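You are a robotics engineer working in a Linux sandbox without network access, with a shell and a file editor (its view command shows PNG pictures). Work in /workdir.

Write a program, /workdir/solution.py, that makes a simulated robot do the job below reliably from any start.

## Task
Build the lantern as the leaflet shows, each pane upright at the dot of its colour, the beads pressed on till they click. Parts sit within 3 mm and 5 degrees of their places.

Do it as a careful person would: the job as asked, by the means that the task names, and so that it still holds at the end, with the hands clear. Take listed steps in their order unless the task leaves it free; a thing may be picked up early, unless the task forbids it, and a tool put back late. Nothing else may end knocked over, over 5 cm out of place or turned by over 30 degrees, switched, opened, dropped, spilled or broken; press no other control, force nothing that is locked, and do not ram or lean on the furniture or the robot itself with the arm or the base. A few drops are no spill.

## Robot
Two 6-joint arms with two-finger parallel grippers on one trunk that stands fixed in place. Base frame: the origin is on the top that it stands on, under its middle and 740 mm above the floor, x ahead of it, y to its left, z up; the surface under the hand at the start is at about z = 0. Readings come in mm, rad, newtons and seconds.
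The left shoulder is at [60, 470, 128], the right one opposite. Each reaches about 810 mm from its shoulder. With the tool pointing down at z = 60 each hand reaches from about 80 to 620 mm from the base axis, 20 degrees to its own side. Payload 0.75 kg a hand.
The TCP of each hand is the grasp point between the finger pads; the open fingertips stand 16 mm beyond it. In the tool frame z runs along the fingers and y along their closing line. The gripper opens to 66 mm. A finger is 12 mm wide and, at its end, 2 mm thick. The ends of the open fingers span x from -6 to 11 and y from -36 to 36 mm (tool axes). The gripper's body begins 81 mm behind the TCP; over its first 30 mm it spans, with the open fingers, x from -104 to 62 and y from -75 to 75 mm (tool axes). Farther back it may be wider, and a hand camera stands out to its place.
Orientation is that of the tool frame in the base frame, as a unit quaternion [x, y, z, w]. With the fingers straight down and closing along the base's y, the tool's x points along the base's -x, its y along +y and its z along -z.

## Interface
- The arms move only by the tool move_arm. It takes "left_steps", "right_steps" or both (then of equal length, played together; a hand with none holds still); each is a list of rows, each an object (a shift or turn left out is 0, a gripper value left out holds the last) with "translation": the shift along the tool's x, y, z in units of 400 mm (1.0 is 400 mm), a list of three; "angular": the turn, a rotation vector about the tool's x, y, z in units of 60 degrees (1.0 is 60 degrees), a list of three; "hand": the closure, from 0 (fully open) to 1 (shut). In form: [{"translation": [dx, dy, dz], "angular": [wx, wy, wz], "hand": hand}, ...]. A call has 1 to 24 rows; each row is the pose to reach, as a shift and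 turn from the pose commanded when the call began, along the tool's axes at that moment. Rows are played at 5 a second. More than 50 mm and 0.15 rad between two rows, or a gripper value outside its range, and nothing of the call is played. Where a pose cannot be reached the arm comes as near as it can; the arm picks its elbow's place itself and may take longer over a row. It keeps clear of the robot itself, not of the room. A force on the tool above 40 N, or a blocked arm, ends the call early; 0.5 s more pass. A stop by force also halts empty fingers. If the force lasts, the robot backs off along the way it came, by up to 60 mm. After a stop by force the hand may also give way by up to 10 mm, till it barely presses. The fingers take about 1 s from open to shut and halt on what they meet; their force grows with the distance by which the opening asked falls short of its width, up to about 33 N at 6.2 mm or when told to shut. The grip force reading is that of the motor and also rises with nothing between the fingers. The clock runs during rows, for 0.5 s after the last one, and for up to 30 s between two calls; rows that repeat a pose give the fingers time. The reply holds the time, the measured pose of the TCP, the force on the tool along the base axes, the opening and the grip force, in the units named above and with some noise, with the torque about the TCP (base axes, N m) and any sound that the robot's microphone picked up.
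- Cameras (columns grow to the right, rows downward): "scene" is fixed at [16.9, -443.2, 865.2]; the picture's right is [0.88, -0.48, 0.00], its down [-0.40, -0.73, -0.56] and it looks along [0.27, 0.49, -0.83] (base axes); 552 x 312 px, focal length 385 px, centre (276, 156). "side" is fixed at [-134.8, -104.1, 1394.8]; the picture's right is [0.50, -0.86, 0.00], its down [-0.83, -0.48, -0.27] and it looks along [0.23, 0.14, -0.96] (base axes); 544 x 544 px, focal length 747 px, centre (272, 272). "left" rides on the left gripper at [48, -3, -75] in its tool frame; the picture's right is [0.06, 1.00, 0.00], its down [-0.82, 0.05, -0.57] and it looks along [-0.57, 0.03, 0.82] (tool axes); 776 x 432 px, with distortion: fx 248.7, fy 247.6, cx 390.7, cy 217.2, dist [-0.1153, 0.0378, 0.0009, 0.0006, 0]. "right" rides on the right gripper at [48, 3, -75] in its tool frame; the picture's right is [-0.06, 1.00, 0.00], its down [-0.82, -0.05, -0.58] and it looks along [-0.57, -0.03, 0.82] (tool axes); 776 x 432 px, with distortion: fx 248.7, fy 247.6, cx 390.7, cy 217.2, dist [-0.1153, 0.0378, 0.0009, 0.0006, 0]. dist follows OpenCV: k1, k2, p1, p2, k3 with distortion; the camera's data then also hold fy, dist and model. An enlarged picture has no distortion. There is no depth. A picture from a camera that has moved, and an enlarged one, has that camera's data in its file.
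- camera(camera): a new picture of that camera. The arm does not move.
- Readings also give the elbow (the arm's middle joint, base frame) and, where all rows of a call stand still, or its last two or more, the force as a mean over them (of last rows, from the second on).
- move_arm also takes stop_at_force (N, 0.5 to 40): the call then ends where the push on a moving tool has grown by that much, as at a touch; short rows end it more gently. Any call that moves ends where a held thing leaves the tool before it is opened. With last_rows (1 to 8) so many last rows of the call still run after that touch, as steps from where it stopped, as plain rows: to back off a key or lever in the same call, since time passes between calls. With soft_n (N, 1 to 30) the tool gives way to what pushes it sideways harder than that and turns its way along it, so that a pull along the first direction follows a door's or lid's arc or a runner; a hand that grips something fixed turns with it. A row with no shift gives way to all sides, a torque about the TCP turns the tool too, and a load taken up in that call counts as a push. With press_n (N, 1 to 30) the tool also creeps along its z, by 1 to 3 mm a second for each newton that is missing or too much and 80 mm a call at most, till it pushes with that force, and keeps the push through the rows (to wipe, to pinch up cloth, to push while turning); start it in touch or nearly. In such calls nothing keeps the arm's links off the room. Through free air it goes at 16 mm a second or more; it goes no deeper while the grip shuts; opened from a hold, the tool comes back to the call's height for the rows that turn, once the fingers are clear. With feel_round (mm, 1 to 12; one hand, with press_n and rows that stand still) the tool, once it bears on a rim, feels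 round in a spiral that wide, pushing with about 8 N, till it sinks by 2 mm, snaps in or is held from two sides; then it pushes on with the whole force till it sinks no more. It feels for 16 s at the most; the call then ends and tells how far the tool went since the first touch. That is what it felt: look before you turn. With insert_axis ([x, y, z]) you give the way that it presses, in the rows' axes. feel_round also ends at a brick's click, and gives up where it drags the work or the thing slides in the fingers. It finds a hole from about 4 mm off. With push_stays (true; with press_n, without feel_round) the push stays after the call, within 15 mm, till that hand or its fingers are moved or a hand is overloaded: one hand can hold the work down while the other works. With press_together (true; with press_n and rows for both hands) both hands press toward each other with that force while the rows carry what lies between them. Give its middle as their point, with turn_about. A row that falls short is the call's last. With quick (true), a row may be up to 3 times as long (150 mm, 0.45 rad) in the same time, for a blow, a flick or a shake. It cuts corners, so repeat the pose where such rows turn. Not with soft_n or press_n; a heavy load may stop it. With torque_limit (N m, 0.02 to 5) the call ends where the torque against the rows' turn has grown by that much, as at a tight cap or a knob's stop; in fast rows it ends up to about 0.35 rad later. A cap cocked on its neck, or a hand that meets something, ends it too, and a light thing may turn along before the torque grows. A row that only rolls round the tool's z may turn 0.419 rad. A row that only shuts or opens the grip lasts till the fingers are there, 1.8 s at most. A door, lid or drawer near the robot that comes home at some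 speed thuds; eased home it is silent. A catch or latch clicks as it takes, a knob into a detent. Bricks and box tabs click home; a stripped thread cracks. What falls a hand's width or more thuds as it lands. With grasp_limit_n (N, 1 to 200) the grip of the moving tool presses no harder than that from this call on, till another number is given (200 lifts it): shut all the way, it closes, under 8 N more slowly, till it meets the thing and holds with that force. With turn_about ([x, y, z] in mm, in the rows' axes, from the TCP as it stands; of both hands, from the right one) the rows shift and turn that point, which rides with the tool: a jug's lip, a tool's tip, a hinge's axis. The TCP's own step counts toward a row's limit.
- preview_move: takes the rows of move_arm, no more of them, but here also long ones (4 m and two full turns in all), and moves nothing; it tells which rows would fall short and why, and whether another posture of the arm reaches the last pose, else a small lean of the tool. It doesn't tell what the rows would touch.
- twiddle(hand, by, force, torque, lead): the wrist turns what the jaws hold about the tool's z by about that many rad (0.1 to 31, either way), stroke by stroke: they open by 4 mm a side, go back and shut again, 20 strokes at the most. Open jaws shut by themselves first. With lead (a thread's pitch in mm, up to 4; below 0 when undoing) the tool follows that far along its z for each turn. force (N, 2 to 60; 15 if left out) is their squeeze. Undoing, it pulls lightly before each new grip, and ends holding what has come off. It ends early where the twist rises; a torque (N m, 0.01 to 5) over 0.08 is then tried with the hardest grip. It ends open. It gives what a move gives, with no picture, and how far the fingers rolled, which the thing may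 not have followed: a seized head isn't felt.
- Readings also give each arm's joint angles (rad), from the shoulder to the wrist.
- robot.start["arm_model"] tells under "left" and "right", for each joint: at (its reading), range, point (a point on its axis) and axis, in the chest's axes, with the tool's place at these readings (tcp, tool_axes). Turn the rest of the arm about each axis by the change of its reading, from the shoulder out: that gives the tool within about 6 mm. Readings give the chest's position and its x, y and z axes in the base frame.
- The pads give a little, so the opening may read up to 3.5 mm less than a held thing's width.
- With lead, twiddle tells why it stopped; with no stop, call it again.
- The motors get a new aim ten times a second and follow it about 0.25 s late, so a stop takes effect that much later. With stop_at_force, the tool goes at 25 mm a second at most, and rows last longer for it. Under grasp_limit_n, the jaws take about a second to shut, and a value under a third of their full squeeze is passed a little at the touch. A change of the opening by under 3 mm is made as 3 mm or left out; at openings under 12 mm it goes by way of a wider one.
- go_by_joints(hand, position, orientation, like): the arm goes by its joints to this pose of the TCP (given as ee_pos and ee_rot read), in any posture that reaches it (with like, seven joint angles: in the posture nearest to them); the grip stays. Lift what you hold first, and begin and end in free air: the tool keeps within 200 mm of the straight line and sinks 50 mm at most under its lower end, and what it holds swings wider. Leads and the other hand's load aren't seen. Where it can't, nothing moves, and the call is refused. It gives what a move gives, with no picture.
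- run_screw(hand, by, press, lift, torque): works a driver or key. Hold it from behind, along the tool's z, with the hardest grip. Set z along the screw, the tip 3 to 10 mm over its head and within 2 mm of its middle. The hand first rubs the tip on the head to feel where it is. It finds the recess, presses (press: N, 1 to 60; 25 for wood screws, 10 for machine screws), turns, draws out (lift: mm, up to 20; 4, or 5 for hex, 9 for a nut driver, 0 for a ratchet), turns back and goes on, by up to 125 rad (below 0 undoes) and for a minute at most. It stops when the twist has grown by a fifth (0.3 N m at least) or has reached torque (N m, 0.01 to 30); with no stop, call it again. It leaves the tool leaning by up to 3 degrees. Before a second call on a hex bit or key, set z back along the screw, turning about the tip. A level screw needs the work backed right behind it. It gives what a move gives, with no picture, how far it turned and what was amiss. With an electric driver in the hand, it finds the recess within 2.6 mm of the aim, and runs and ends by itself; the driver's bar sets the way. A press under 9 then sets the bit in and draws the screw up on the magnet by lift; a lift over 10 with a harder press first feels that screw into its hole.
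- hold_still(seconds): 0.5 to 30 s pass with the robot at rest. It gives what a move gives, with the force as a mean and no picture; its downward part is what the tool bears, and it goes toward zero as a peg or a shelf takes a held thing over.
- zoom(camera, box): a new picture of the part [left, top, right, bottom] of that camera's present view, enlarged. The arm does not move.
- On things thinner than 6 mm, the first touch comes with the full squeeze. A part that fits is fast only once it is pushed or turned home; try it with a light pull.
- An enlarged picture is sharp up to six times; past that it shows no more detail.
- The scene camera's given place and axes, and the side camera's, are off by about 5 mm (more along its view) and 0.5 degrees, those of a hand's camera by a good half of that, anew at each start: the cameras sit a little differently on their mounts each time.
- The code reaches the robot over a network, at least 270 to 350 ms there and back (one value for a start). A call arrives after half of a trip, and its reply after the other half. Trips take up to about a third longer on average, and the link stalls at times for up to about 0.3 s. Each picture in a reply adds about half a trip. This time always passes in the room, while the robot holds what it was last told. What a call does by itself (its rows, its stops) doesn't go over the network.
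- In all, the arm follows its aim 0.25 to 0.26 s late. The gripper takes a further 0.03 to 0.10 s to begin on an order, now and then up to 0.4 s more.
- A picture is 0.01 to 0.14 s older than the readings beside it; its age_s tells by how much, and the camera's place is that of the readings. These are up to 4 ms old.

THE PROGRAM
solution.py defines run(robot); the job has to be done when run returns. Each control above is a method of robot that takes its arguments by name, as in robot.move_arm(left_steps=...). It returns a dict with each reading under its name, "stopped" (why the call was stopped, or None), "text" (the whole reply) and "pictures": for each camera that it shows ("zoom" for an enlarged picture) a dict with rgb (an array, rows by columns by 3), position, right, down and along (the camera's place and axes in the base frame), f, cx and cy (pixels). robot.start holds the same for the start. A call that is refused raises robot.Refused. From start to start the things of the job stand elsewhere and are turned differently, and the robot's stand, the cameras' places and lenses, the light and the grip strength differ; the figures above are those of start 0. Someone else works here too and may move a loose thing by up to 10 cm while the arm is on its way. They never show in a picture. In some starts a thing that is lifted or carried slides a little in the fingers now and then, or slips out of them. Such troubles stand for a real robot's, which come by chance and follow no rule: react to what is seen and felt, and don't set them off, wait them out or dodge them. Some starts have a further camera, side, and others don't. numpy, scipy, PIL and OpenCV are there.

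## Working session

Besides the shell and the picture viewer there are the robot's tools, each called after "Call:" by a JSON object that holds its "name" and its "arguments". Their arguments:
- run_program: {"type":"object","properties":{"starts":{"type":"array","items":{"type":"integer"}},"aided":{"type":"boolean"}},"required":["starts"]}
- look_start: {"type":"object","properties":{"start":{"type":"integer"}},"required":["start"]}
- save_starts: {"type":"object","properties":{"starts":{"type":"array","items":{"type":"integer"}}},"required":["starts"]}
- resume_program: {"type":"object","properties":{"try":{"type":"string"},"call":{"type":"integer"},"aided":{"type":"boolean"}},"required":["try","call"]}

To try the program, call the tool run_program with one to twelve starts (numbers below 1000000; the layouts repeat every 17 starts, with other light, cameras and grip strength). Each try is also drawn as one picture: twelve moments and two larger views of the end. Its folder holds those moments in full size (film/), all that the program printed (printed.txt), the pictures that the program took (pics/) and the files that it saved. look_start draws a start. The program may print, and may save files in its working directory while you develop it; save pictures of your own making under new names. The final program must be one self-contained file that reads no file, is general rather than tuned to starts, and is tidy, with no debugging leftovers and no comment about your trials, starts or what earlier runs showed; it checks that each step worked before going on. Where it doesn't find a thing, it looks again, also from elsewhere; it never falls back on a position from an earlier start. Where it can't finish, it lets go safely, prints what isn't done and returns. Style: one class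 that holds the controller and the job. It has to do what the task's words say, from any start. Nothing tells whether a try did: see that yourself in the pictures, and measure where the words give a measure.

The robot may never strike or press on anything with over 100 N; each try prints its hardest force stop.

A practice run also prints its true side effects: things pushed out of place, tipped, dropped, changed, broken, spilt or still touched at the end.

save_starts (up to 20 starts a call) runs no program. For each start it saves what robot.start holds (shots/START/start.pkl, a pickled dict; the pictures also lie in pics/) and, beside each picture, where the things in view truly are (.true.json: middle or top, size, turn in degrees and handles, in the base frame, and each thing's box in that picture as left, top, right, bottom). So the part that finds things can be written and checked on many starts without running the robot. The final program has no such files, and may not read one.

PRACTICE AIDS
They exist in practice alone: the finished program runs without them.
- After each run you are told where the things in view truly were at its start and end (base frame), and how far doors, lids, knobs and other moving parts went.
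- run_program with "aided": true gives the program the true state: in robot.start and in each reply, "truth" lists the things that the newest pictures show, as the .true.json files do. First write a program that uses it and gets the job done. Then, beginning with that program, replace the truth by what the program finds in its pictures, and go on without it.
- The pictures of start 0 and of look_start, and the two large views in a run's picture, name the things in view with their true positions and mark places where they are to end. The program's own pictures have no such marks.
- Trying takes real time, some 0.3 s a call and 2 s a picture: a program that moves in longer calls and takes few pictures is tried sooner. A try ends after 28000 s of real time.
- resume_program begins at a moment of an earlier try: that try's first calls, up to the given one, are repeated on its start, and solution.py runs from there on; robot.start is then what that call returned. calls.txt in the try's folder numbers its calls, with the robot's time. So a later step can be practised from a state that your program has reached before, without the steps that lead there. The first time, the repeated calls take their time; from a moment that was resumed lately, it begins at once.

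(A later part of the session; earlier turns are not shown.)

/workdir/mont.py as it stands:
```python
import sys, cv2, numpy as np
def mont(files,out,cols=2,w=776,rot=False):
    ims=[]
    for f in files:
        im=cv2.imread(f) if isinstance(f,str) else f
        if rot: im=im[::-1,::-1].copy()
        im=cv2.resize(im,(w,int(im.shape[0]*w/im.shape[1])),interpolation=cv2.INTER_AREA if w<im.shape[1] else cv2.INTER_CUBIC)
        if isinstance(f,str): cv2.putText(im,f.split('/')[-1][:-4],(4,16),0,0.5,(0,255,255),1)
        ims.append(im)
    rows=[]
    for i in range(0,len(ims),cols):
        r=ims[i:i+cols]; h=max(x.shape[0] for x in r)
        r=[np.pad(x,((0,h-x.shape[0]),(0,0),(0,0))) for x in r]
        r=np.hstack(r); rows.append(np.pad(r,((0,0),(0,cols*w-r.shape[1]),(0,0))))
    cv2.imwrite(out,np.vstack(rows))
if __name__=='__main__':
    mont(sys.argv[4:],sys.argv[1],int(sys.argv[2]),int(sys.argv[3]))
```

```bash
sed -n 1610,1990p /tmp/sol.py
```

```text
        if along is None:
            extras += 0.7 * (merits + crossing).max(axis=1, initial=0)
        else:
            extras += 1.5 * np.minimum(np.abs(level @ along[:2]), 0.93)
        first = self.go_best(watcher, angles, merits + crossing[self.best_free(watcher, angles, merits + extras)])
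        views = [self.look(watcher, shown)]
        self.go_best(watcher, angles, merits + extras + crossing[first])
        return views + [self.look(watcher, shown), self.look(hand, shown)]

    def fit_part(self, thing, views, doubt):
        """Fits a part, the hand that holds it and the base to some views. The more doubt, the farther
        the part may be from where it was put or gripped. Changes nothing, but returns the share of
        the part's outline that was found, the poses of all things and what the arm's angles are off."""
        hand, scene, before = thing.parent, self.scene, [t.local for t in self.scene]
        views = [SimpleNamespace(**{**vars(view), "tools": dict(view.tools)}) for view in views]
        own = [view for view in views if view.camera == hand]
        base, part, wrists = loose(self.base, FLAT * play_of(2, 1.5)), loose(thing, play_of(2, 1.5) * doubt), []
        eyes = [loose(view, VIEW_PLAY) for view in views if view.camera != hand]
        if own:
            arm = self.arms[hand]
            angles = arm_angles(arm, own[0].tools[hand])
            usual, now = tool_pose(arm, np.array([angles + arm.usual - arm.offsets, angles])) @ shift(z=-WRIST)
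            wrists = [loose(hand, play_of(2.3, 0.75), inv(usual) @ now)]
            play = np.r_[2.5, 1, 2.5, np.array([1.5, 3, 1.5]) * DEG * (0.3 if thing.kind == "bead" else 1)]
            part = loose(thing, play * np.minimum(doubt, (5, 1.5, 5, 2.5, 5, 2.5)), thing.local @ inv(thing.gripped))
        for width in SEARCHES[doubt]:
            seek(views, base, scene, width)
            for eye in eyes:
                seek([eye.subject], eye, scene, width, [self.base])
            for wrist in wrists:
                seek(own, part, scene, width / doubt)
                seek(views, wrist, scene, width, [self.base, thing])
            seek(views, part, scene, width / doubt)
        posts = [loose(t, np.eye(6)[5] * 2 * DEG, shift(*-t.local[:3, 3]) @ t.local)
                 for t in scene if t.seated and t.kind == "post" and t is not thing]
        shares = refine(views, [part, base] + eyes + wrists + posts, scene, firm=0.25)
        built = np.array([shares[id(t)] for t in scene if rides_on(t, self.base)])
        found = SimpleNamespace(share=shares[id(thing)][0] * (built[:, 0] @ built[:, 1] > 0.4 * built[:, 1].sum()),
                                count=shares[id(thing)][1], poses=[t.local for t in scene], doubt=doubt,
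                                off=arm_angles(arm, own[0].tools[hand]) - angles if own else None)
        for other, local in zip(scene, before):
            other.local = local
        return found

    def measure(self, thing, views, doubts):
        """Finds a part and the base in some views, with growing doubt till the part is seen well.
        What a wider fit hides of the part counts as not found. Returns whether they were found."""
        best, least, count = None, LEAST[thing.kind], 1
        for doubt in doubts:
            found = self.fit_part(thing, views, doubt)
            count = max(found.count, 0.9 * count)
            found.share *= found.count / count
            if found.share > (best.share + 0.12 if best else least):
                best = found
            if best and best.share > least + (0.2 if doubt >= 1 else 0.4):
                break
        if not best:
            return False
        for other, local in zip(self.scene, best.poses):
            other.local = local
        if best.off is not None:
            self.correct(thing.parent, best.off)
            thing.gripped = thing.local if best.doubt >= 1 else thing.gripped
        return True

    def marks(self):
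        """Points that show where the base is."""
        return apply(self.base.local, np.vstack([oblong(PITCH, PITCH, ROD_TIP), oblong(50, 50, DECK)]))

    def mouth(self, seat, thing):
        """Points round the place where a part enters its seat."""
        return apply(self.base.local @ seat, oblong(*thing.shape.boxes[0, 1, :2], ENTRY[thing.kind] + 2))

    def line_up(self, hand, seat):
        """Brings a hand's load over its seat and measures both. Returns the seat, turned as suits."""
        thing = self.load(hand)
        grip = inv(thing.local)
        seat = seat @ ways_round(thing.kind)[self.seat_costs(hand, thing, seat, grip[None])[:, 0].argmin()]
        hover = shift(z=HOVER - seat[2, 3]) @ self.base.local @ seat @ grip
        if not span(arm_angles(self.arms[hand], hover), self.angles(hand)) < 30:
            self.park(OTHER[hand])
            self.go_to(hand, hover)
        along = (self.base.local @ seat)[:3, 0] if thing.kind == "pane" else None
        views = self.watch(hand, thing, np.vstack([self.marks()] + 2 * [self.mouth(seat, thing)]), along)
        if not self.measure(thing, views, (1, 5)):
            raise RuntimeError(f"the {thing.kind} or the base isn't where it should be")
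        return seat

    def steer(self, thing, seat):
        """Where on the base a held part is steered to. A pane follows its posts, which may have turned on
        their rods. The light, held by its flame, is tipped a little to keep the gripper off the rods."""
        if thing.hold == "flame":
            return seat @ twist(np.r_[0, 0, 0, 5 * DEG * np.cross(thing.local[Z, :3], (0, 0, 1))])
        if thing.kind != "pane":
            return seat
        posts, offsets = [t.local for t in self.scene if t.seated and t.kind == "post"], []
        for side in (-1, 1):
            post = min(posts, key=lambda pose: np.linalg.norm(pose[:3, 3] - apply(seat, (side * PITCH, 0, 0))))
            offsets.append(-side * 9.7 * np.clip(post[1, 0], -0.07, 0.07))
        return seat @ shift(y=np.mean(offsets)) @ turn(Z, (offsets[1] - offsets[0]) / 65)

    def over(self, hand, seat, height):
        """The tool's pose that puts its load so high above a seat."""
        thing = self.load(hand)
        return shift(z=height) @ self.base.local @ self.steer(thing, seat) @ inv(thing.local)

    def look_close(self, hand, seat):
        """Measures a hand's load and its seat anew, from where the cameras are. Returns whether it could."""
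        thing = self.load(hand)
        shown = np.vstack(self.mouth(seat, thing) + skin([box(16, 16, -25, 30)], 99)[:, None])
        whole = np.vstack([corners(self.base), corners(thing, self.tools())])
        views = [self.look(OTHER[hand], shown), self.look(hand, whole)]
        return self.measure(thing, views, (0.25, 1, 5))

    def poise(self, hand, seat, height):
        """Lowers a load to a height above its seat till it stands true there. Each time it first
        swings a little aside, so that the joints come the same way and miss by the same. Returns
        whether nothing stopped it."""
        thing, pose = self.load(hand), self.over(hand, seat, height)
        marks = apply(thing.local, oblong(*thing.shape.boxes[0, 1, :2] / 2, 0))
        path = arm_angles(self.arms[hand], shift(z=np.array([6, 7, 7, 6, 4, 2, 0, 0])) @ pose)
        path[1:3] += (0.005, 0, 0, 0.005, 0, 0.008)
        for count in range(6):
            if not self.play(hand, path):
                return False
            miss = np.linalg.norm(apply(self.tool(hand) - pose, marks) * (1, 1, 0.4), axis=1).max()
            if miss < 0.6 + 0.12 * count:
                break
            self.make_up(hand, pose, 0.8 if miss > 2.5 else 0.35)
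        return True

    def sink(self, hand, pose, foot, end, most, stride):
        """Lowers the tool by strides to a height above a pose, or till something snaps. Where it
        sticks, it pushes straight down at its point foot, harder each time, with so many N at most.
        Returns the height that it got to."""
        arm, drive, snaps, force = self.arms[hand], self.drives[hand], self.snaps, 0
        height = self.tool(hand)[2, 3] - pose[2, 3]
        while height > end + 1.2 and force <= most and self.snaps == snaps:
            aim = height - 1.5 if force else max(height - stride, end - 1.5)
            drive.goal = arm_angles(arm, shift(z=height) @ pose)
            push = force * push_lead(arm, drive.goal, foot)
            going = self.slide(hand, shift(z=aim) @ pose, min(stride / 3, 2.5), push)
            before, height = height, self.tool(hand)[2, 3] - pose[2, 3]
            if not going:
                return height
            if abs(height - aim) < 2.5:
                self.make_up(hand, shift(z=height) @ pose, 0.3)
            force = 0 if height < before - min(stride / 2 + force / 10, 3) else force + 5
        drive.goal = arm_angles(arm, shift(z=height) @ pose)
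        self.play(hand, [drive.goal] * 2)
        return height

    def lower(self, hand, seat, end, most, stride=4):
        return self.sink(hand, self.over(hand, seat, 0), self.load(hand).local[:3, 3], end, most, stride)

    def touch(self, hand, seat):
        """Lowers a load a little way into its seat, or onto the rim. Returns the height that it got to."""
        kind = self.load(hand).kind
        if not self.poise(hand, seat, ENTRY[kind] + 2.5):
            return np.inf
        return self.lower(hand, seat, 2.5 if kind == "light" else ENTRY[kind] - 6.5, TOUCH[kind])

    def tip_in(self, hand, seat):
        """Sets the light on its ring tipped, with its low edge well inside, draws that edge against the
        ring and rights the light there. Returns the height that it got to."""
        thing = self.load(hand)
        axis, grips = unit(thing.local[Y, :3] * (1, 1, 0)), inv(thing.local)[None]
        tip = min((twist(np.r_[0, 0, 0, angle * DEG * axis]) for angle in (7, -7)),
                  key=lambda tip: self.seat_costs(hand, thing, seat @ tip, grips)[0, 0])
        downhill, tip = unit(tip[:2, Z]), tip @ inv(self.steer(thing, np.eye(4)))
        height, against = self.touch(hand, seat @ shift(*-1.5 * downhill) @ tip), seat @ shift(*2 * downhill)
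        if height < 7 and all(self.slide(hand, self.over(hand, pose, 1), 2) for pose in (against @ tip, against)):
            return self.lower(hand, against, -1, 0)
        return max(height, 7)

    def enter(self, hand, seat):
        """Gets a load started into its seat, by light touches along a spiral from its middle. Returns
        whether it is."""
        thing, snaps, phase = self.load(hand), self.snaps, self.rng.uniform(0, 2 * np.pi)
        entry = ENTRY[thing.kind]
        inside = entry - {"light": 1.6, "bead": 4.6}.get(thing.kind, 3.5)
        self.slide(hand, self.over(hand, seat, entry + 10), 4)
        for count in range(7):
            aim = seat @ shift(*apply(turn(Z, phase + 2.4 * count), (0.27 * count, 0, 0)))
            if not self.look_close(hand, seat):
                return False
            height = self.tip_in(hand, aim) if thing.kind == "light" else self.touch(hand, aim)
            if self.snaps > snaps or height == np.inf:
                return self.snaps > snaps
            if height < inside:
                if not self.look_close(hand, seat):
                    return self.snaps > snaps
                x, y, z = apply(self.tool(hand) - self.over(hand, seat, 0), thing.local[:3, 3])
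                if z < inside + 0.5 and np.hypot(x, y) < 4:
                    return True
            self.slide(hand, self.over(hand, aim, entry + 8), 3)
        return False

    def push_home(self, hand, seat):
        """Gets a load into its seat from above. Returns whether it may be let go."""
        thing, snaps = self.load(hand), self.snaps
        cost = self.seat_costs(hand, thing, self.steer(thing, seat), inv(thing.local)[None])[0, 0]
        if not (np.isfinite(cost) and self.enter(hand, seat)):
            return False
        if thing.kind == "bead":
            if self.snaps == snaps:
                self.lower(hand, seat, -5.5, 30)
            return True
        height = self.lower(hand, seat, 1.0, 15, 12)
        return height < LOOSE[thing.kind] and self.lower(hand, seat, min(height, 2) - 2, 0) < LOOSE[thing.kind]

    def insert(self, hand, step):
        """Puts a hand's load into its seat and lets go, or else lifts it out again."""
        thing, seat = self.load(hand), self.line_up(hand, step.seat)
        step.snaps, top = self.snaps, self.tool(hand)[2, 3]
        try:
            if self.push_home(hand, seat) or not self.holds(hand, thing):
                step.thing, step.hand, step.seat, thing.seated = thing, hand, seat, True
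                self.let_go(hand, self.base)
        finally:
            if self.load(hand):
                thing.misses += 1
                self.slide(hand, shift(z=top - self.tool(hand)[2, 3]) @ self.tool(hand), 4)

    def press_top(self, hand, bead):
        """Presses a bead that sits on its rod with the shut fingers, which lean as when they held it."""
        pose, tips = pose_of(bead) @ inv(bead.gripped), np.array([(x, bead.gripped[1, 3], 16) for x in (-4, 5)])
        tip = tips[apply(pose, tips)[:, 2].argmin()]
        pose = shift(*apply(pose_of(bead), (0, 0, 18)) - apply(pose, tip)) @ pose
        self.go_to(hand, shift(z=35) @ pose, 0)
        if self.settle(hand, shift(z=6) @ pose, 1.5, 4):
            self.sink(hand, pose, tip, -12, 35, 4)
        self.slide(hand, shift(z=35) @ pose)

    def inspect(self, step):
        """Finds a part that has been let go at its seat, from new places if need be."""
        thing = step.thing
        for attempt in range(3):
            if attempt == 2:
                self.look_again()
            thing.local, points = step.seat, self.marks()
            shown = np.vstack([points, corners(thing)])
            views = self.watch(step.hand, thing, points) if attempt else [self.look(hand, shown) for hand in HANDS]
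            if self.measure(thing, views, (1, 5) if attempt else (1,)):
                return
        self.scene, step.thing = [t for t in self.scene if t is not thing], None
        raise RuntimeError(f"the {thing.kind} isn't seen at its place")

    def check(self, step):
        """Whether a part that has been let go sits right. A bead that hasn't snapped is pressed."""
        thing = step.thing
        for presses in range(4):
            self.inspect(step)
            middle = thing.shape.boxes[0].mean(axis=0)
            off, lean = apply(thing.local - step.seat, middle), np.linalg.norm(thing.local[:2, 2])
            snapped = thing.kind == "bead" and self.snaps > step.snaps
            if not snapped and (np.hypot(*off[:2]) > 3 or off[2] > 3 + 3 * (thing.kind == "bead") or lean > 4 * DEG):
                step.thing, thing.seated = None, False
                return False
            if thing.kind != "bead" or (snapped and presses) or (off[2] < 0.8 and (snapped or presses > 1)):
                thing.local = shift(*step.seat[:3, 3]) if thing.kind == "post" else step.seat
                return True
            self.press_top(step.hand, thing)
        raise RuntimeError("a bead doesn't snap on")

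    def set_down(self, hand, spot):
        """Stands a hand's load on the table."""
        thing = self.load(hand)
        grip = inv(thing.local)
        spot = spot @ ways_round(thing.kind)[self.table_costs(hand, thing, spot, grip[None])[:, 0].argmin()]
        self.park(OTHER[hand])
        self.go_to(hand, shift(z=LIFT) @ spot @ grip)
        self.slide(hand, shift(z=-2) @ spot @ grip, 4)
        self.let_go(hand, None)
        thing.local = shift(*(thing.local - spot)[:2, 3]) @ spot

    def hand_over(self, hand, spot, taking):
        """Passes a hand's load to the other one."""
        thing, taker = self.load(hand), OTHER[hand]
        self.park(taker)
        self.go_to(hand, spot @ inv(thing.local))
        views = self.watch(hand, thing, np.zeros((0, 3)), spot[:3, Y])
        if not self.locate(thing, views, play_of(2.5, 2.5)):
            raise RuntimeError(f"the {thing.kind} isn't seen in the hand")
        self.go_to(taker, pose_of(thing, self.tools()) @ taking @ shift(z=-BACK), GRIPS[thing.hold].opening)
        self.locate(thing, [self.look(taker, corners(thing, self.tools()))], play_of(1, 0.5))
        self.close_on(taker, thing, taking)
        self.set_gap(hand, GRIPS[thing.hold].opening)
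        self.slide(hand, self.tool(hand) @ shift(z=-BACK))

    def fetch(self, step):
        """Picks up a part for a step. Returns the hand that holds it."""
        alike = [t for t in self.scene if t.kind == step.kind and t.colour == step.colour]
        spare = sorted((t for t in alike if not t.seated), key=lambda t: -t.likeness)
        needed = STOCK.get(step.kind, 1) - sum(t.seated for t in alike)
        spare = [t for t in spare if t.parent is self.base] or spare[:needed]
        if not spare:
            raise RuntimeError(f"a {step.kind} is missing")
        thing, hand, grip = self.choose(spare, step.seat)
        self.take(hand, thing, grip)
        return hand

    def advance(self, step):
        """Takes a part one stage nearer to its seat."""
        hand = next((hand for hand in HANDS if self.load(hand)), None) or self.fetch(step)
        thing = self.load(hand)
        if not self.holds(hand, thing):
            raise RuntimeError(f"the {thing.kind} has left the fingers")
        way = self.way_on(hand, thing, inv(thing.local)[None], np.zeros(1), step.seat)
        if not np.isfinite(way.cost):
            raise RuntimeError(f"the {thing.kind} can't be brought to its place as it is held")
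        if way.spot is None:
            self.insert(hand, step)
        elif way.taking is None:
            self.set_down(hand, way.spot)
        else:
            self.hand_over(hand, way.spot, way.taking)

    def recover(self):
        """After trouble: forgets what has left the fingers, and looks where everything is."""
        for hand in HANDS:
            if self.load(hand):
                self.load(hand).misses += 1
                if not self.shut_on(hand, self.load(hand)):
                    self.scene = [t for t in self.scene if t.parent != hand]
        self.look_again()

    def do(self, step):
        """Gets one part into its seat and makes sure of it."""
        troubles, lost = 0, False
        for _ in range(16):
            try:
                if lost:
                    self.recover()
                lost = False
                if step.thing is None:
                    self.advance(step)
                if step.thing is not None and self.check(step):
                    return
            except self.troubles as trouble:
                troubles, lost = troubles + 1, True
                if troubles > 6:
                    raise
                print(f"Looking again, as {trouble}.")
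        raise RuntimeError(f"the {step.kind} doesn't go into its place")

    def clear(self, hand):
        """Sets down what a hand still holds, if need be as it hangs in the fingers, and takes the hand away."""
        thing = self.load(hand)
        if thing and self.holds(hand, thing):
            hanging = turn(Y, np.pi) @ thing.local
            hanging[2, 3] -= min(apply(hanging, thing.shape.cloud)[:, 2].min(), -19)
            spots = (spot for thing.rest in (thing.rest, hanging) for spot in self.free_spots(thing)
                     if np.isfinite(self.table_costs(hand, thing, spot, inv(thing.local)[None]).min()))
            if (spot := next(spots, None)) is None:
                raise RuntimeError(f"there is no room to set the {thing.kind} down")
            self.set_down(hand, spot)
        self.park(hand)

    def build(self):
        """Does the whole job, or as much of it as can be done."""
        left = []
        try:
            self.survey()
            left = self.steps()
            while left:
                self.do(left[0])
                left.pop(0)
            print("The lantern is built.")
        except self.troubles as trouble:
            parts = [f"{step.colour} pane" if step.colour else step.kind for step in left] or ["all parts"]
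            print(f"Stopped, as {trouble}. Not fitted: {', '.join(parts)}.")
        for hand in sorted(HANDS, key=lambda hand: self.load(hand) is None):
            try:
                self.clear(hand)
            except self.troubles as trouble:
                print(f"The {hand} hand stays where it is, as {trouble}.")


def run(robot):
    Lantern(robot).build()
```

```bash
cd /workdir && grep -l Traceback runs/0[3-5]*/printed.txt runs/0[3-5]*/log.txt 2>/dev/null; for r in runs/051_*; do echo "$r: $(grep -c . $r/calls.txt) calls; $(tail -1 $r/calls.txt | cut -c1-80)"; cat $r/printed.txt | cut -c1-150 | grep -v '^\[' | head -8; done; cat dev/wrap.py
```

```text
runs/035_start34/printed.txt
runs/036_start34/printed.txt
runs/051_start109: 757 calls; 757 1615.0 s move_arm
The lantern is built.
runs/051_start110: 774 calls; 774 1547.5 s move_arm
The lantern is built.
runs/051_start111: 802 calls; 802 1689.5 s move_arm
Looking again, as the fingers missed the bead.
The lantern is built.
runs/051_start112: 773 calls; 773 1599.0 s move_arm
The lantern is built.
runs/051_start113: 759 calls; 759 1604.7 s move_arm
The lantern is built.
runs/051_start114: 890 calls; 890 1890.5 s move_arm
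The lantern is built.
runs/051_start115: 1051 calls; 1051 2270.0 s move_arm
Looking again, as the left arm was stopped on its way.
Looking again, as the left arm was stopped on its way.
Looking again, as the light has left the fingers.
The lantern is built.
runs/051_start116: 725 calls; 725 1511.7 s move_arm
The lantern is built.
runs/051_start117: 961 calls; 961 2018.0 s move_arm
Looking again, as the pane or the base isn't where it should be.
Looking again, as the fingers missed the bead.
The lantern is built.
runs/051_start118: 842 calls; 842 1838.1 s move_arm
The lantern is built.
runs/051_start119: 899 calls; 899 1893.5 s move_arm
Looking again, as the roof isn't where it was.
The lantern is built.
runs/051_start120: 1135 calls; 1135 2273.0 s move_arm
Looking again, as the pane can't be brought to its place as it is held.
The lantern is built.
"""Development wrapper: logs, overlays, checkpoints."""
import sys,os,pickle,time,traceback,glob; sys.path[:0]=['/workdir/dev','/workdir']
import numpy as np, cv2
np.set_printoptions(precision=2,suppress=True,linewidth=200)
cv2.setNumThreads(1)
class Spy:
    def __init__(s,robot,log): s.r=robot; s.n=0; s.start=robot.start; s.Refused=robot.Refused; s.log=log; s.truth=robot.start.get('truth'); s.t=robot.start.get('time',0)
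    def __getattr__(s,name):
        def f(**k):
            s.n+=1
            try: r=getattr(s.r,name)(**k)
            except s.Refused as e: s.log('REFUSED',name,e); raise
            s.t=r.get('time',s.t); s.last=r
            if r.get('truth'): s.truth=r['truth']
            extra=[l for l in r['text'].split('\n') if l and not l.startswith(('time','left_','right_','chest','left joints','right joints','stops so far'))]
            if (name not in('zoom','camera') or 'heard' in r['text']) and (extra or r['stopped']): s.log('  NOTE',name,r['stopped'],extra)
            return r
        return f
def make(M):
    class Dev(M.Lantern):
        def __init__(s,robot,state=None):
            s.logf=open('log.txt','w'); spy=Spy(robot,s.log); s.npic=0; s.t0=time.time()
            if state: s.eases={}; s.duds=[]; vars(s).update(pickle.load(open(state,'rb'))); s.robot=spy; spy.n=s.calls; s.troubles=(RuntimeError,robot.Refused)
            else: M.Lantern.__init__(s,spy)
        def log(s,*a): print(f'[{s.robot.n} {s.robot.t:.0f}s]',*a,file=s.logf,flush=True)
        def save(s,tag):
            s.calls=s.robot.n; pickle.dump({k:v for k,v in vars(s).items() if k not in('robot','logf','t0','troubles','eases')},open(f'ck_{s.calls:04d}_{tag}.pkl','wb')); s.log('CHECKPOINT',tag,f'real {time.time()-s.t0:.0f} cpu {time.process_time():.0f}')
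        def draw(s,views,tag,things=None):
            for v in views:
                im=np.clip(v.rgb/v.balance*120,0,255).astype(np.uint8)[...,::-1].copy()
                for t in things or s.scene:
                    l=M.outline(v,t,s.scene+[x for x in things or [] if not any(x is y for y in s.scene)],250)
                    for (x,y),o in zip(l.pixels,l.outer): cv2.circle(im,(int(x),int(y)),1 if o else 0,(0,255,0) if o else (255,0,255),-1)
                s.npic+=1; cv2.putText(im,f'{s.npic} c{s.robot.n} {tag}',(4,18),0,.6,(0,255,255),2); cv2.imwrite(f'v{s.npic:03d}_{tag}.jpg',im)
    def trace(name,show=lambda s,a,r:'',before=None):
        if not hasattr(M.Lantern,name): return
        f=getattr(M.Lantern,name)
        def g(s,*a,**k):
            if before: before(s,a)
            try: r=f(s,*a,**k)
            except Exception as e:
                if not getattr(e,'seen',0): e.seen=1; s.log('RAISE in',name,repr(e))
                raise
            x=show(s,a,r)
            if x is not None: s.log(name,x)
            return r
        setattr(Dev,name,g)
    import importlib.util
    exec(open('/workdir/dev/traces.py').read(),dict(M=M,trace=trace,np=np,Dev=Dev,pickle=pickle))
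    return Dev
def where(M,P): v=M.untwist(P); return f'({v[0]:.1f} {v[1]:.1f} {v[2]:.1f}|{np.degrees(v[3]):.1f} {np.degrees(v[4]):.1f} {np.degrees(v[5]):.1f})'
```

```bash
cd /workdir && grep -n -B14 -A3 "RAISE" runs/051_start115/log.txt | sed -E 's/  */ /g' | cut -c1-260 | head -90; cat runs/035_start34/printed.txt | tail -5
```

```text
6-[65 153s] find roof 0.61@415,237
7-[65 153s] try_out 0.16 (502.6 374.0 12.0|-46.9 80.9 46.9)
8-[65 153s] find_fallen 0 
9-[65 153s] find post 0.73@507,387 0.64@310,44 0.57@210,213 0.49@383,574
10-[65 153s] find light 0.42@334,389
11-[65 153s] find bead 0.51@210,-19 0.47@118,-12 0.56@323,126 0.37@126,-61
12-[65 153s] take_stock True
13-[65 153s] CHECKPOINT survey real 142 cpu 14
14-[65 153s] choose light left at (334.2 389.4 0.0|0.0 0.0 0.0) tilt 50
15-[65 153s] choose light left at (334.2 389.4 0.0|0.0 0.0 0.0) tilt 50
16-[69 176s] locate light True gain 0.58 li90/167 (334.7 389.8 2.8|0.0 0.0 0.0)
17-[73 184s] close_on gap 5.4 force 19.6 (-23.0 0.0 25.4|-111.7 85.2 -52.2)
18-[74 186s] CHECKPOINT took_light real 166 cpu 18
19-[77 202s] NOTE move_arm stopped in row 23 (left hand): the held thing left the tool; the commanded pose is now the measured one ['stopped in row 23 (left hand): the held thing left the tool; the commanded pose is now the measured one']
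20:[77 202s] RAISE in travel RuntimeError('the left arm was stopped on its way')
21-[77 202s] CHECKPOINT trouble real 180 cpu 18
22-[97 243s] follow_base (465.9 -21.6 0.0|0.0 0.0 -1.3)
23-[97 243s] find leaflet 0.43@581,21
--
26-[97 243s] find roof 0.59@415,238
27-[97 243s] try_out 0.28 (376.5 564.5 12.0|-49.6 79.7 49.6)
28-[97 243s] find_fallen 0 
29-[97 243s] find post 0.48@211,213 0.54@507,387 0.50@310,43 0.52@383,573
30-[97 243s] find light 0.49@523,85
31-[97 243s] find bead 0.51@210,-19 0.52@126,-61 0.50@118,-12 0.36@323,126
32-[97 243s] take_stock True
33-[97 243s] CHECKPOINT recovered real 213 cpu 24
34-[97 243s] choose light left at (523.1 85.3 0.0|0.0 0.0 0.0) tilt 50
35-[97 243s] choose light left at (523.1 85.3 0.0|0.0 0.0 0.0) tilt 50
36-[100 259s] locate light True gain 0.58 li95/167 (522.7 86.0 2.4|0.0 0.0 0.0)
37-[104 267s] close_on gap 5.4 force 20.4 (-23.3 0.0 26.0|-97.4 97.3 -45.2)
38-[105 269s] CHECKPOINT took_light real 232 cpu 27
39-[107 277s] NOTE move_arm stopped in row 4 (left hand): the held thing left the tool; the commanded pose is now the measured one ['heard: thud', 'stopped in row 4 (left hand): the held thing left the tool; the commanded pose is now the measured one']
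40:[107 277s] RAISE in travel RuntimeError('the left arm was stopped on its way')
41-[107 277s] CHECKPOINT trouble real 240 cpu 28
42-[126 318s] follow_base (465.7 -21.9 0.0|0.0 0.0 -1.3)
43-[126 318s] find leaflet 0.42@581,21
--
45-[126 318s] find_panes green:0.45 blue:0.46 red:0.51 yellow:0.68
46-[126 318s] find roof 0.58@415,237
47-[126 318s] try_out 0.13 (508.1 377.3 12.0|-48.6 80.2 48.6)
48-[126 318s] find_fallen 0 
49-[126 318s] find post 0.53@211,213 0.63@508,386 0.66@310,43 0.49@384,574
50-[126 318s] find light 0.24@558,24
51-[126 318s] find bead 0.44@211,-20 0.53@323,125 0.45@118,-12 0.45@126,-61
52-[126 318s] take_stock True
53-[126 318s] CHECKPOINT recovered real 272 cpu 34
54-[126 318s] choose light left at (558.1 24.3 0.0|0.0 0.0 0.0) tilt 50
55-[126 318s] choose light left at (558.1 24.3 0.0|0.0 0.0 0.0) tilt 50
56-[130 333s] locate light True gain 0.52 li91/171 (557.7 24.8 2.1|0.0 0.0 0.0)
57-[133 340s] close_on gap 3.7 force 19.8 (-24.5 0.0 27.0|-111.9 85.7 -52.7)
58-[134 342s] CHECKPOINT took_light real 287 cpu 34
59:[134 342s] RAISE in advance RuntimeError('the light has left the fingers')
60-[134 342s] CHECKPOINT trouble real 287 cpu 34
61-[140 356s] NOTE move_arm None ['heard: thud']
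62-[153 384s] follow_base (465.3 -21.9 0.0|0.0 0.0 -1.3)
    try: r=f(s,*a,**k)
           ~^^^^^^^^^^
  File "/workdir/src/f_job.py", line 636, in choose
    raise RuntimeError(f"no hand can bring a {things[0].kind} to its place")
RuntimeError: no hand can bring a post to its place
```

```bash
cd /workdir && for r in 111 117; do grep -n -B8 -A1 "RAISE" runs/051_start$r/log.txt | sed -E 's/  */ /g' | cut -c1-230 | head -60; echo; done
```

```text
382-[600 1246s] measure True part (-1.1 -0.1 0.1|0.0 0.3 0.0) base (0.3 -0.7 0.0|0.0 0.0 0.1) wr S74 ba11/159 pa100/42 ro76/337 po96/57 po61/73 po93/32 be74/107 [0.8, -0.0, 2.1, 1.6]
383-[600 1246s] check [-0.43 -0.23 -0.07] 0.3 True
384-[600 1246s] check True
385-[600 1246s] CHECKPOINT fit_bead real 1323 cpu 84
386-[600 1246s] choose bead right at (104.4 -273.5 0.0|0.0 0.0 0.0) tilt 10
387-[606 1268s] locate bead True gain 0.85 be93/65 (104.3 -273.3 -0.8|0.0 0.0 0.0)
388-[610 1276s] close_on gap 16.5 force 32.6 (-2.2 0.0 20.0|21.8 169.1 1.8)
389-[611 1278s] CHECKPOINT took_bead real 1341 cpu 86
390:[618 1301s] RAISE in travel RuntimeError("the left arm didn't get where it was sent")
391-[622 1305s] measure True part (-1.3 0.7 -1.0|-0.0 0.0 -0.0) base (-0.4 0.2 0.0|0.0 0.0 -0.1) wr [-0.2 -1.2 0.4] S26 1:26/5:16 ba20/272 pa0/17 pa98/76 ro86/464 po96/118 po95/150 po75/91 be26/101 be76/129 [-0.2, -0.0, 0.0, -0.3]
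--
456-[706 1465s] measure True part (-0.8 -0.7 0.0|-0.0 -0.0 0.0) base (-0.2 0.2 0.0|0.0 0.0 -0.0) wr S52 ba20/120 pa100/38 ro75/214 po96/58 po95/72 po94/52 be52/59 be90/42 be88/43 [-0.3, -0.0, -0.8, 0.0]
457-[706 1465s] check [-0.83 -0.68 0.02] 0.0 True
458-[706 1465s] check True
459-[706 1465s] CHECKPOINT fit_bead real 1630 cpu 110
460-[706 1465s] choose bead right at (40.0 -82.3 0.0|0.0 0.0 0.0) tilt 0
461-[713 1489s] locate bead True gain 0.62 be74/67 (39.8 -82.1 -1.4|0.0 0.0 0.0)
462-[715 1493s] NOTE move_arm None ["right hand out of reach, approached as far as the arm can: row 3 (row 3: the arm would meet the robot's body; short by 4.0 mm and 0.0 rad)"]
463-[715 1493s] settle False right miss [-1.06 0.42 14.97] lead [ -0. -18. -10. -0. -0. -0.]
464:[717 1496s] RAISE in close_on RuntimeError('the fingers missed the bead')
465-[717 1496s] CHECKPOINT trouble real 1648 cpu 113

200-[364 776s] enter True
201-[365 780s] sink 70.7 0 (-0.6 3.0 82.1|1.4 0.1 0.2) F 6 -4 18
202-[366 782s] sink 80.6 5 (-0.9 0.9 82.1|0.8 0.0 -0.0) F -3 7 7
203-[367 783s] sink 80.6 10 (-0.7 0.3 81.9|0.3 -0.3 -0.1) F -2 5 10
204-[368 784s] sink 80.4 15 (-2.5 1.0 81.2|0.5 0.2 0.1) F 3 0 17
205-[369 785s] eased (-1.3 -1.5 81.4|-0.2 0.1 0.3) F -2 6 3
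206-[370 788s] insert False
207-[378 810s] measure False part (0.0 0.0 -0.0|-0.0 -0.0 0.0) base (0.0 0.0 0.0|0.0 0.0 0.0) wr [0. 0. 0.] S42 1:42/5:49 ba60/487 pa42/414 po92/164 po87/222 po72/207 po95/140 li66/156 [0.1, 0.5, 1.9, -0.5]
208:[378 810s] RAISE in line_up RuntimeError("the pane or the base isn't where it should be")
209-[378 810s] CHECKPOINT trouble real 818 cpu 60
--
521-[857 1794s] eased (-1.0 1.6 0.8|0.0 0.0 -0.2) F 0 -2 0
522-[859 1798s] insert True
523-[861 1798s] measure True part (-0.3 -0.4 -0.0|0.1 0.1 0.0) base (-0.6 0.4 0.0|0.0 0.0 -0.2) wr S66 ba47/155 po97/74 po96/58 po79/54 pa100/42 ro87/307 be92/26 be66/136 be63/104 [0.6, -0.0, 0.0, -0.3]
524-[861 1798s] check [-0.07 -0.59 0.02] 0.1 True
525-[861 1798s] check True
526-[861 1798s] CHECKPOINT fit_bead real 2136 cpu 157
527-[861 1798s] choose bead right at (360.4 -72.9 0.0|0.0 0.0 0.0) tilt 10
528-[865 1812s] locate bead True gain 0.89 be93/65 (359.7 -73.6 -0.2|0.0 0.0 0.0)
529:[871 1824s] RAISE in close_on RuntimeError('the fingers missed the bead')
530-[871 1824s] CHECKPOINT trouble real 2149 cpu 158
```

```bash
cd /workdir && sed -n 59,110p runs/051_start115/log.txt | sed -E 's/  */ /g' | cut -c1-200; echo; for f in runs/0[3-5]*/log.txt; do g=$(grep -B1 "took_light" $f | grep close_on | sed -E 's/.*gap ([0-9.]*) force ([0-9.]*).*/\1/' | tr '\n' ' '); l=$(grep -c "left the tool" $f); s=$(echo $f | sed -E 's/.*start([0-9]*).*/\1/'); echo "$(dirname $f | sed s/runs.//) L$((s%17)) gaps $g left:$l"; done | awk '$4<12 || $NF!="left:0"'
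```

```text
[134 342s] RAISE in advance RuntimeError('the light has left the fingers')
[134 342s] CHECKPOINT trouble real 287 cpu 34
[140 356s] NOTE move_arm None ['heard: thud']
[153 384s] follow_base (465.3 -21.9 0.0|0.0 0.0 -1.3)
[153 384s] find leaflet 0.40@581,20
[153 384s] find block 0.46@340,-163
[153 384s] find_panes green:0.43 blue:0.53 red:0.51 yellow:0.64
[153 384s] find roof 0.60@415,238
[153 384s] try_out 0.12 (497.4 386.0 12.0|-14.8 89.1 14.8)
[153 384s] find_fallen 0 
[153 384s] find post 0.52@210,213 0.64@507,387 0.47@310,43 0.33@383,574
[153 384s] find light 0.30@388,536
[153 384s] find bead 0.42@210,-19 0.50@126,-61 0.38@322,126 0.42@117,-12
[153 384s] take_stock True
[153 384s] CHECKPOINT recovered real 324 cpu 40
[153 384s] choose light left at (388.1 535.7 0.0|0.0 0.0 0.0) tilt 50
[153 384s] choose light left at (388.1 535.7 0.0|0.0 0.0 0.0) tilt 50
[156 401s] locate light True gain 0.48 li70/167 (388.1 534.8 2.1|0.0 0.0 0.0)
[160 409s] close_on gap 6.5 force 18.7 (-22.5 0.0 25.0|111.2 85.6 52.4)
[161 411s] CHECKPOINT took_light real 344 cpu 43
[169 434s] measure True part (-0.6 0.5 0.4|-0.2 -0.3 -0.3) base (0.5 0.2 0.0|0.0 0.0 -0.0) wr [ 0.2 -0.2 -0.9] S75 ba81/444 li75/214 []
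[169 434s] CHECKPOINT lined real 370 cpu 44
[173 442s] measure True part (-0.1 0.1 -0.0|-0.0 0.0 -0.0) base (0.0 -0.0 0.0|0.0 0.0 -0.0) wr [ 0.5 -0.7 0.4] S76 0.25:76/1:78 ba79/362 li76/153 []
[174 447s] poise 1.2 (0.2 -0.2 8.0|-0.0 0.2 0.2) F 2 0 5
[175 449s] poise 1.7 (0.7 -0.7 6.5|-0.3 0.3 -0.3) F -6 4 3
[176 452s] poise 1.2 (-0.7 1.4 8.9|0.2 0.3 -0.1) F 2 0 3
[177 454s] poise 1.4 (-1.0 1.2 8.8|0.4 0.3 0.1) F -3 1 4
[178 457s] poise 1.1 (-0.5 1.2 9.2|0.0 -0.1 0.0) F 0 0 5
[179 459s] poise 1.0 (0.2 1.9 8.3|0.1 0.1 -0.1) F 2 -2 5
[180 461s] sink 4.5 0 (0.2 2.5 8.3|0.4 0.2 -0.2) F 2 0 7
[181 462s] sink 7.0 5 (0.3 2.7 8.2|0.5 0.0 0.1) F 5 -4 7
[182 464s] eased (0.9 2.1 8.3|0.1 -0.2 0.1) F -2 1 3
[185 465s] measure True part (-2.6 0.1 0.6|1.3 4.3 1.4) base (0.0 -0.2 0.0|0.0 0.0 0.0) wr [0.1 0.1 0.6] S76 0.25:62/1:63/5:76 ba78/355 li76/149 []
[186 470s] poise 1.4 (0.8 -0.3 5.9|-0.5 -0.3 -0.2) F -1 2 5
[187 472s] poise 0.7 (0.5 0.4 6.2|0.0 -0.0 0.0) F 0 0 3
[188 474s] sink 2.2 0 (0.8 2.3 5.8|0.7 0.1 -0.1) F 2 0 7
[189 475s] sink 4.4 5 (1.0 2.3 5.6|0.6 -0.1 0.1) F 0 0 7
[190 476s] eased (1.2 0.9 5.7|-0.1 -0.2 -0.0) F -2 2 3
[192 480s] tipped [-0.26 -0.97] (1.4 0.9 4.6|0.2 0.1 -0.3) F -11 7 3
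[193 482s] sink 0.6 0 (1.6 3.1 4.3|0.3 0.2 -0.4) F 3 -2 6
[194 483s] eased (1.5 3.1 4.3|0.4 0.1 -0.4) F 4 -4 2
[197 485s] measure True part (0.1 -0.1 0.6|0.1 0.2 0.0) base (-0.1 0.1 0.0|0.0 0.0 -0.0) wr [ 0. -0.3 -0.7] S51 0.25:51/1:63/5:5 ba78/360 li51/153 []
[198 489s] poise 2.4 (-0.1 -1.5 7.2|-0.3 0.0 0.0) F -1 2 3
[199 492s] poise 1.0 (-0.8 0.8 7.1|-0.2 0.1 0.1) F 1 -1 4
[200 494s] poise 0.9 (0.1 1.7 8.9|0.1 -0.0 -0.0) F 1 -1 4
[201 496s] poise 0.6 (0.4 0.4 7.0|-0.2 0.1 -0.0) F 0 1 3
[202 498s] sink 3.1 0 (0.1 1.5 6.6|0.2 0.2 -0.1) F 1 1 5
[203 500s] sink 5.2 5 (0.6 2.0 6.2|0.3 0.0 0.1) F -1 0 9
[204 501s] eased (1.5 2.4 6.5|0.1 -0.0 0.1) F -3 2 3
[206 505s] tipped [-0.26 -0.97] (1.2 0.8 5.8|0.6 -0.0 -0.4) F -4 3 3
[207 507s] sink 1.8 0 (2.0 3.5 5.2|0.7 -0.0 0.0) F 1 -2 5
[208 508s] eased (1.9 3.1 5.2|0.3 0.0 0.2) F -2 1 2

031_start21 L4 gaps 7.8  left:0
032_start23 L6 gaps 35.8  left:1
038_start54 L3 gaps 35.6  left:1
038_start64 L13 gaps 5.5  left:0
039_start64 L13 gaps 4.8  left:0
042_start64 L13 gaps 4.4  left:0
046_start64 L13 gaps 5.1  left:0
047_start76 L8 gaps 36.1 36.1  left:1
048_start64 L13 gaps 5.7  left:0
050_start103 L1 gaps 36.0  left:1
050_start106 L4 gaps 8.0  left:0
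050_start98 L13 gaps 5.9  left:0
051_start115 L13 gaps 5.4 5.4 3.7 6.5  left:3
```

```bash
cd /workdir && ls runs/051_start115 | head -30; ls runs/051_start115/film
```

```text
calls.txt
ck_0065_survey.pkl
ck_0074_took_light.pkl
ck_0077_trouble.pkl
ck_0097_recovered.pkl
ck_0105_took_light.pkl
ck_0107_trouble.pkl
ck_0126_recovered.pkl
ck_0134_took_light.pkl
ck_0134_trouble.pkl
ck_0153_recovered.pkl
ck_0161_took_light.pkl
ck_0169_lined.pkl
ck_0250_fit_light.pkl
ck_0261_took_post.pkl
ck_0269_lined.pkl
ck_0303_fit_post.pkl
ck_0313_took_post.pkl
ck_0321_lined.pkl
ck_0352_fit_post.pkl
ck_0364_took_post.pkl
ck_0375_lined.pkl
ck_0404_fit_post.pkl
ck_0417_took_post.pkl
ck_0425_lined.pkl
ck_0457_fit_post.pkl
ck_0468_took_pane.pkl
ck_0476_lined.pkl
ck_0505_fit_pane.pkl
ck_0517_took_pane.pkl
00_0s.png
01_53s.png
02_110s.png
03_192s.png
04_309s.png
05_492s.png
06_796s.png
07_989s.png
08_1237s.png
09_1529s.png
10_1892s.png
11_2270s.png
```

```bash
cd /workdir && ls runs/051_start115/*.jpg | head -30; ls runs/051_start115/pics | sed -n 1,140p | tr '\n' ' '; grep -n "flame" src/*.py; grep -B3 "took_light" runs/0{31_start21,50_start106,38_start64,39_start64,42_start64,46_start64,48_start64,50_start98}/log.txt | grep -E "locate|close_on|choose" | sed -E 's/  */ /g' | cut -c1-150
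```

```text
runs/051_start115/v001_locate_light.jpg
runs/051_start115/v002_stock.jpg
runs/051_start115/v003_stock.jpg
runs/051_start115/v004_stock.jpg
runs/051_start115/v005_stock.jpg
runs/051_start115/v006_stock.jpg
runs/051_start115/v007_stock.jpg
runs/051_start115/v008_stock.jpg
runs/051_start115/v009_locate_light.jpg
runs/051_start115/v010_stock.jpg
runs/051_start115/v011_stock.jpg
runs/051_start115/v012_stock.jpg
runs/051_start115/v013_stock.jpg
runs/051_start115/v014_stock.jpg
runs/051_start115/v015_stock.jpg
runs/051_start115/v016_stock.jpg
runs/051_start115/v017_locate_light.jpg
runs/051_start115/v018_stock.jpg
runs/051_start115/v019_stock.jpg
runs/051_start115/v020_stock.jpg
runs/051_start115/v021_stock.jpg
runs/051_start115/v022_stock.jpg
runs/051_start115/v023_stock.jpg
runs/051_start115/v024_stock.jpg
runs/051_start115/v025_locate_light.jpg
runs/051_start115/v026_measure_light.jpg
runs/051_start115/v027_measure_light.jpg
runs/051_start115/v028_measure_light.jpg
runs/051_start115/v029_measure_light.jpg
runs/051_start115/v030_measure_light.jpg
000_left.json 000_left.png 000_right.json 000_right.png 000_scene.json 000_scene.png 000_side.json 000_side.png 009_zoom.json 009_zoom.png 011_zoom.json 011_zoom.png 014_zoom.json 014_zoom.png 016_zoom.json 016_zoom.png 020_zoom.json 020_zoom.png 023_zoom.json 023_zoom.png 025_zoom.json 025_zoom.png 030_zoom.json 030_zoom.png 031_zoom.json 031_zoom.png 035_zoom.json 035_zoom.png 037_zoom.json 037_zoom.png 042_zoom.json 042_zoom.png 045_zoom.json 045_zoom.png 046_zoom.json 046_zoom.png 048_zoom.json 048_zoom.png 051_zoom.json 051_zoom.png 057_zoom.json 057_zoom.png 063_zoom.json 063_zoom.png 064_zoom.json 064_zoom.png 068_zoom.json 068_zoom.png 071_zoom.json 071_zoom.png 073_zoom.json 073_zoom.png 076_zoom.json 076_zoom.png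 077_zoom.json 077_zoom.png 079_zoom.json 079_zoom.png 082_zoom.json 082_zoom.png 084_zoom.json 084_zoom.png 091_zoom.json 091_zoom.png 1008_zoom.json 1008_zoom.png 1009_zoom.json 1009_zoom.png 1023_zoom.json 1023_zoom.png 1024_zoom.json 1024_zoom.png 1028_zoom.json 1028_zoom.png 1041_zoom.json 1041_zoom.png 1043_zoom.json 1043_zoom.png 1044_zoom.json 1044_zoom.png 1046_zoom.json 1046_zoom.png 1047_zoom.json 1047_zoom.png 1056_zoom.json 1056_zoom.png 1057_zoom.json 1057_zoom.png 1062_zoom.json 1062_zoom.png 1063_zoom.json 1063_zoom.png 1071_zoom.json 1071_zoom.png 1072_zoom.json 1072_zoom.png 1077_zoom.json 1077_zoom.png 107_zoom.json 107_zoom.png 1089_zoom.json 1089_zoom.png 1092_zoom.json 1092_zoom.png 1093_zoom.json 1093_zoom.png 1095_zoom.json 1095_zoom.png 1096_zoom.json 1096_zoom.png 1106_zoom.json 1106_zoom.png 1107_zoom.json 1107_zoom.png 1116_zoom.json 1116_zoom.png 1117_zoom.json 1117_zoom.png 111_zoom.json 111_zoom.png 113_zoom.json 113_zoom.png 115_zoom.json 115_zoom.png 119_zoom.json 119_zoom.png 121_zoom.json 121_zoom.png 123_zoom.json 123_zoom.png 129_zoom.json 129_zoom.png 141_zoom.json 141_zoom.png 145_zoom.json 145_zoom.png 147_zoom.json 147_zoom.png 149_zoom.json 149_zoom.png src/e_body.py:105:    "flame": grasp([(0, 18)], ways=24, lean=80, width=9, opening=26, squeeze=20),
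src/f_job.py:689:            things[0].hold = "flame"
src/f_job.py:856:        their rods. The light, held by its flame, is tipped a little to keep the gripper off the rods."""
src/f_job.py:857:        if thing.hold == "flame":
runs/031_start21/log.txt-[64 143s] choose light left at (297.5 126.8 0.0|0.0 0.0 0.0) tilt 0
runs/031_start21/log.txt-[67 166s] locate light True gain 0.59 ba86/152 (296.3 124.7 1.4|0.0 0.0 0.0)
runs/031_start21/log.txt-[71 173s] close_on gap 7.8 force 32.6 (-0.1 0.0 34.4|-142.7 109.5 0.0)
runs/050_start106/log.txt-[70 168s] choose light left at (298.7 126.6 0.0|0.0 0.0 0.0) tilt 0
runs/050_start106/log.txt-[73 191s] locate light True gain 0.67 li94/172 (299.7 127.2 1.4|0.0 0.0 0.0)
runs/050_start106/log.txt-[77 199s] close_on gap 8.0 force 23.1 (1.5 0.0 32.1|142.7 -109.5 -0.2)
runs/038_start64/log.txt-[63 137s] choose light left at (336.5 389.9 0.0|0.0 0.0 0.0) tilt 50
runs/038_start64/log.txt-[67 162s] locate light True gain 0.41 li70/175 (336.3 390.0 1.5|0.0 0.0 0.0)
runs/038_start64/log.txt-[72 170s] close_on gap 5.5 force 33.0 (-23.4 0.0 25.3|-111.5 85.4 -52.3)
runs/039_start64/log.txt-[63 138s] choose light left at (336.1 389.1 0.0|0.0 0.0 0.0) tilt 50
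runs/039_start64/log.txt-[67 165s] locate light True gain 0.42 li67/174 (337.0 389.8 1.5|0.0 0.0 0.0)
runs/039_start64/log.txt-[71 172s] close_on gap 4.8 force 32.9 (-24.1 0.0 25.0|-111.7 85.0 -52.2)
runs/042_start64/log.txt-[63 136s] choose light left at (336.9 390.2 0.0|0.0 0.0 0.0) tilt 50
runs/042_start64/log.txt-[67 158s] locate light True gain 0.53 li90/172 (335.8 389.4 3.0|0.0 0.0 0.0)
runs/042_start64/log.txt-[76 172s] close_on gap 4.4 force 33.4 (-22.3 0.0 24.9|-111.3 85.3 -52.0)
runs/046_start64/log.txt-[63 136s] choose light left at (336.9 390.2 0.0|0.0 0.0 0.0) tilt 50
runs/046_start64/log.txt-[67 149s] locate light True gain 0.65 li92/174 (335.5 389.5 3.1|0.0 0.0 0.0)
runs/046_start64/log.txt-[71 157s] close_on gap 5.1 force 13.6 (-23.0 0.0 24.0|-111.5 85.5 -52.3)
runs/048_start64/log.txt-[63 136s] choose light left at (336.3 389.7 0.0|0.0 0.0 0.0) tilt 50
runs/048_start64/log.txt-[67 159s] locate light True gain 0.50 li83/176 (336.1 390.4 2.7|0.0 0.0 0.0)
runs/048_start64/log.txt-[72 168s] close_on gap 5.7 force 19.3 (-22.9 0.0 24.8|-111.1 85.5 -52.2)
runs/050_start98/log.txt-[132 356s] choose light left at (335.5 390.4 0.0|0.0 0.0 0.0) tilt 50
runs/050_start98/log.txt-[136 375s] locate light True gain 0.46 li84/176 (336.3 390.8 2.1|0.0 0.0 0.0)
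runs/050_start98/log.txt-[140 383s] close_on gap 5.9 force 19.7 (-23.1 0.0 26.1|-97.2 97.7 -45.6)
```

```bash
cd /workdir && python3 mont.py m1.png 2 800 runs/051_start115/v025_locate_light.jpg runs/051_start115/v026_measure_light.jpg runs/051_start115/v027_measure_light.jpg runs/051_start115/v028_measure_light.jpg runs/051_start115/v029_measure_light.jpg runs/051_start115/v030_measure_light.jpg && ls -la m1.png
```

```text
-rw-r--r-- 1 agent agent 2766723 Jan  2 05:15 m1.png
```

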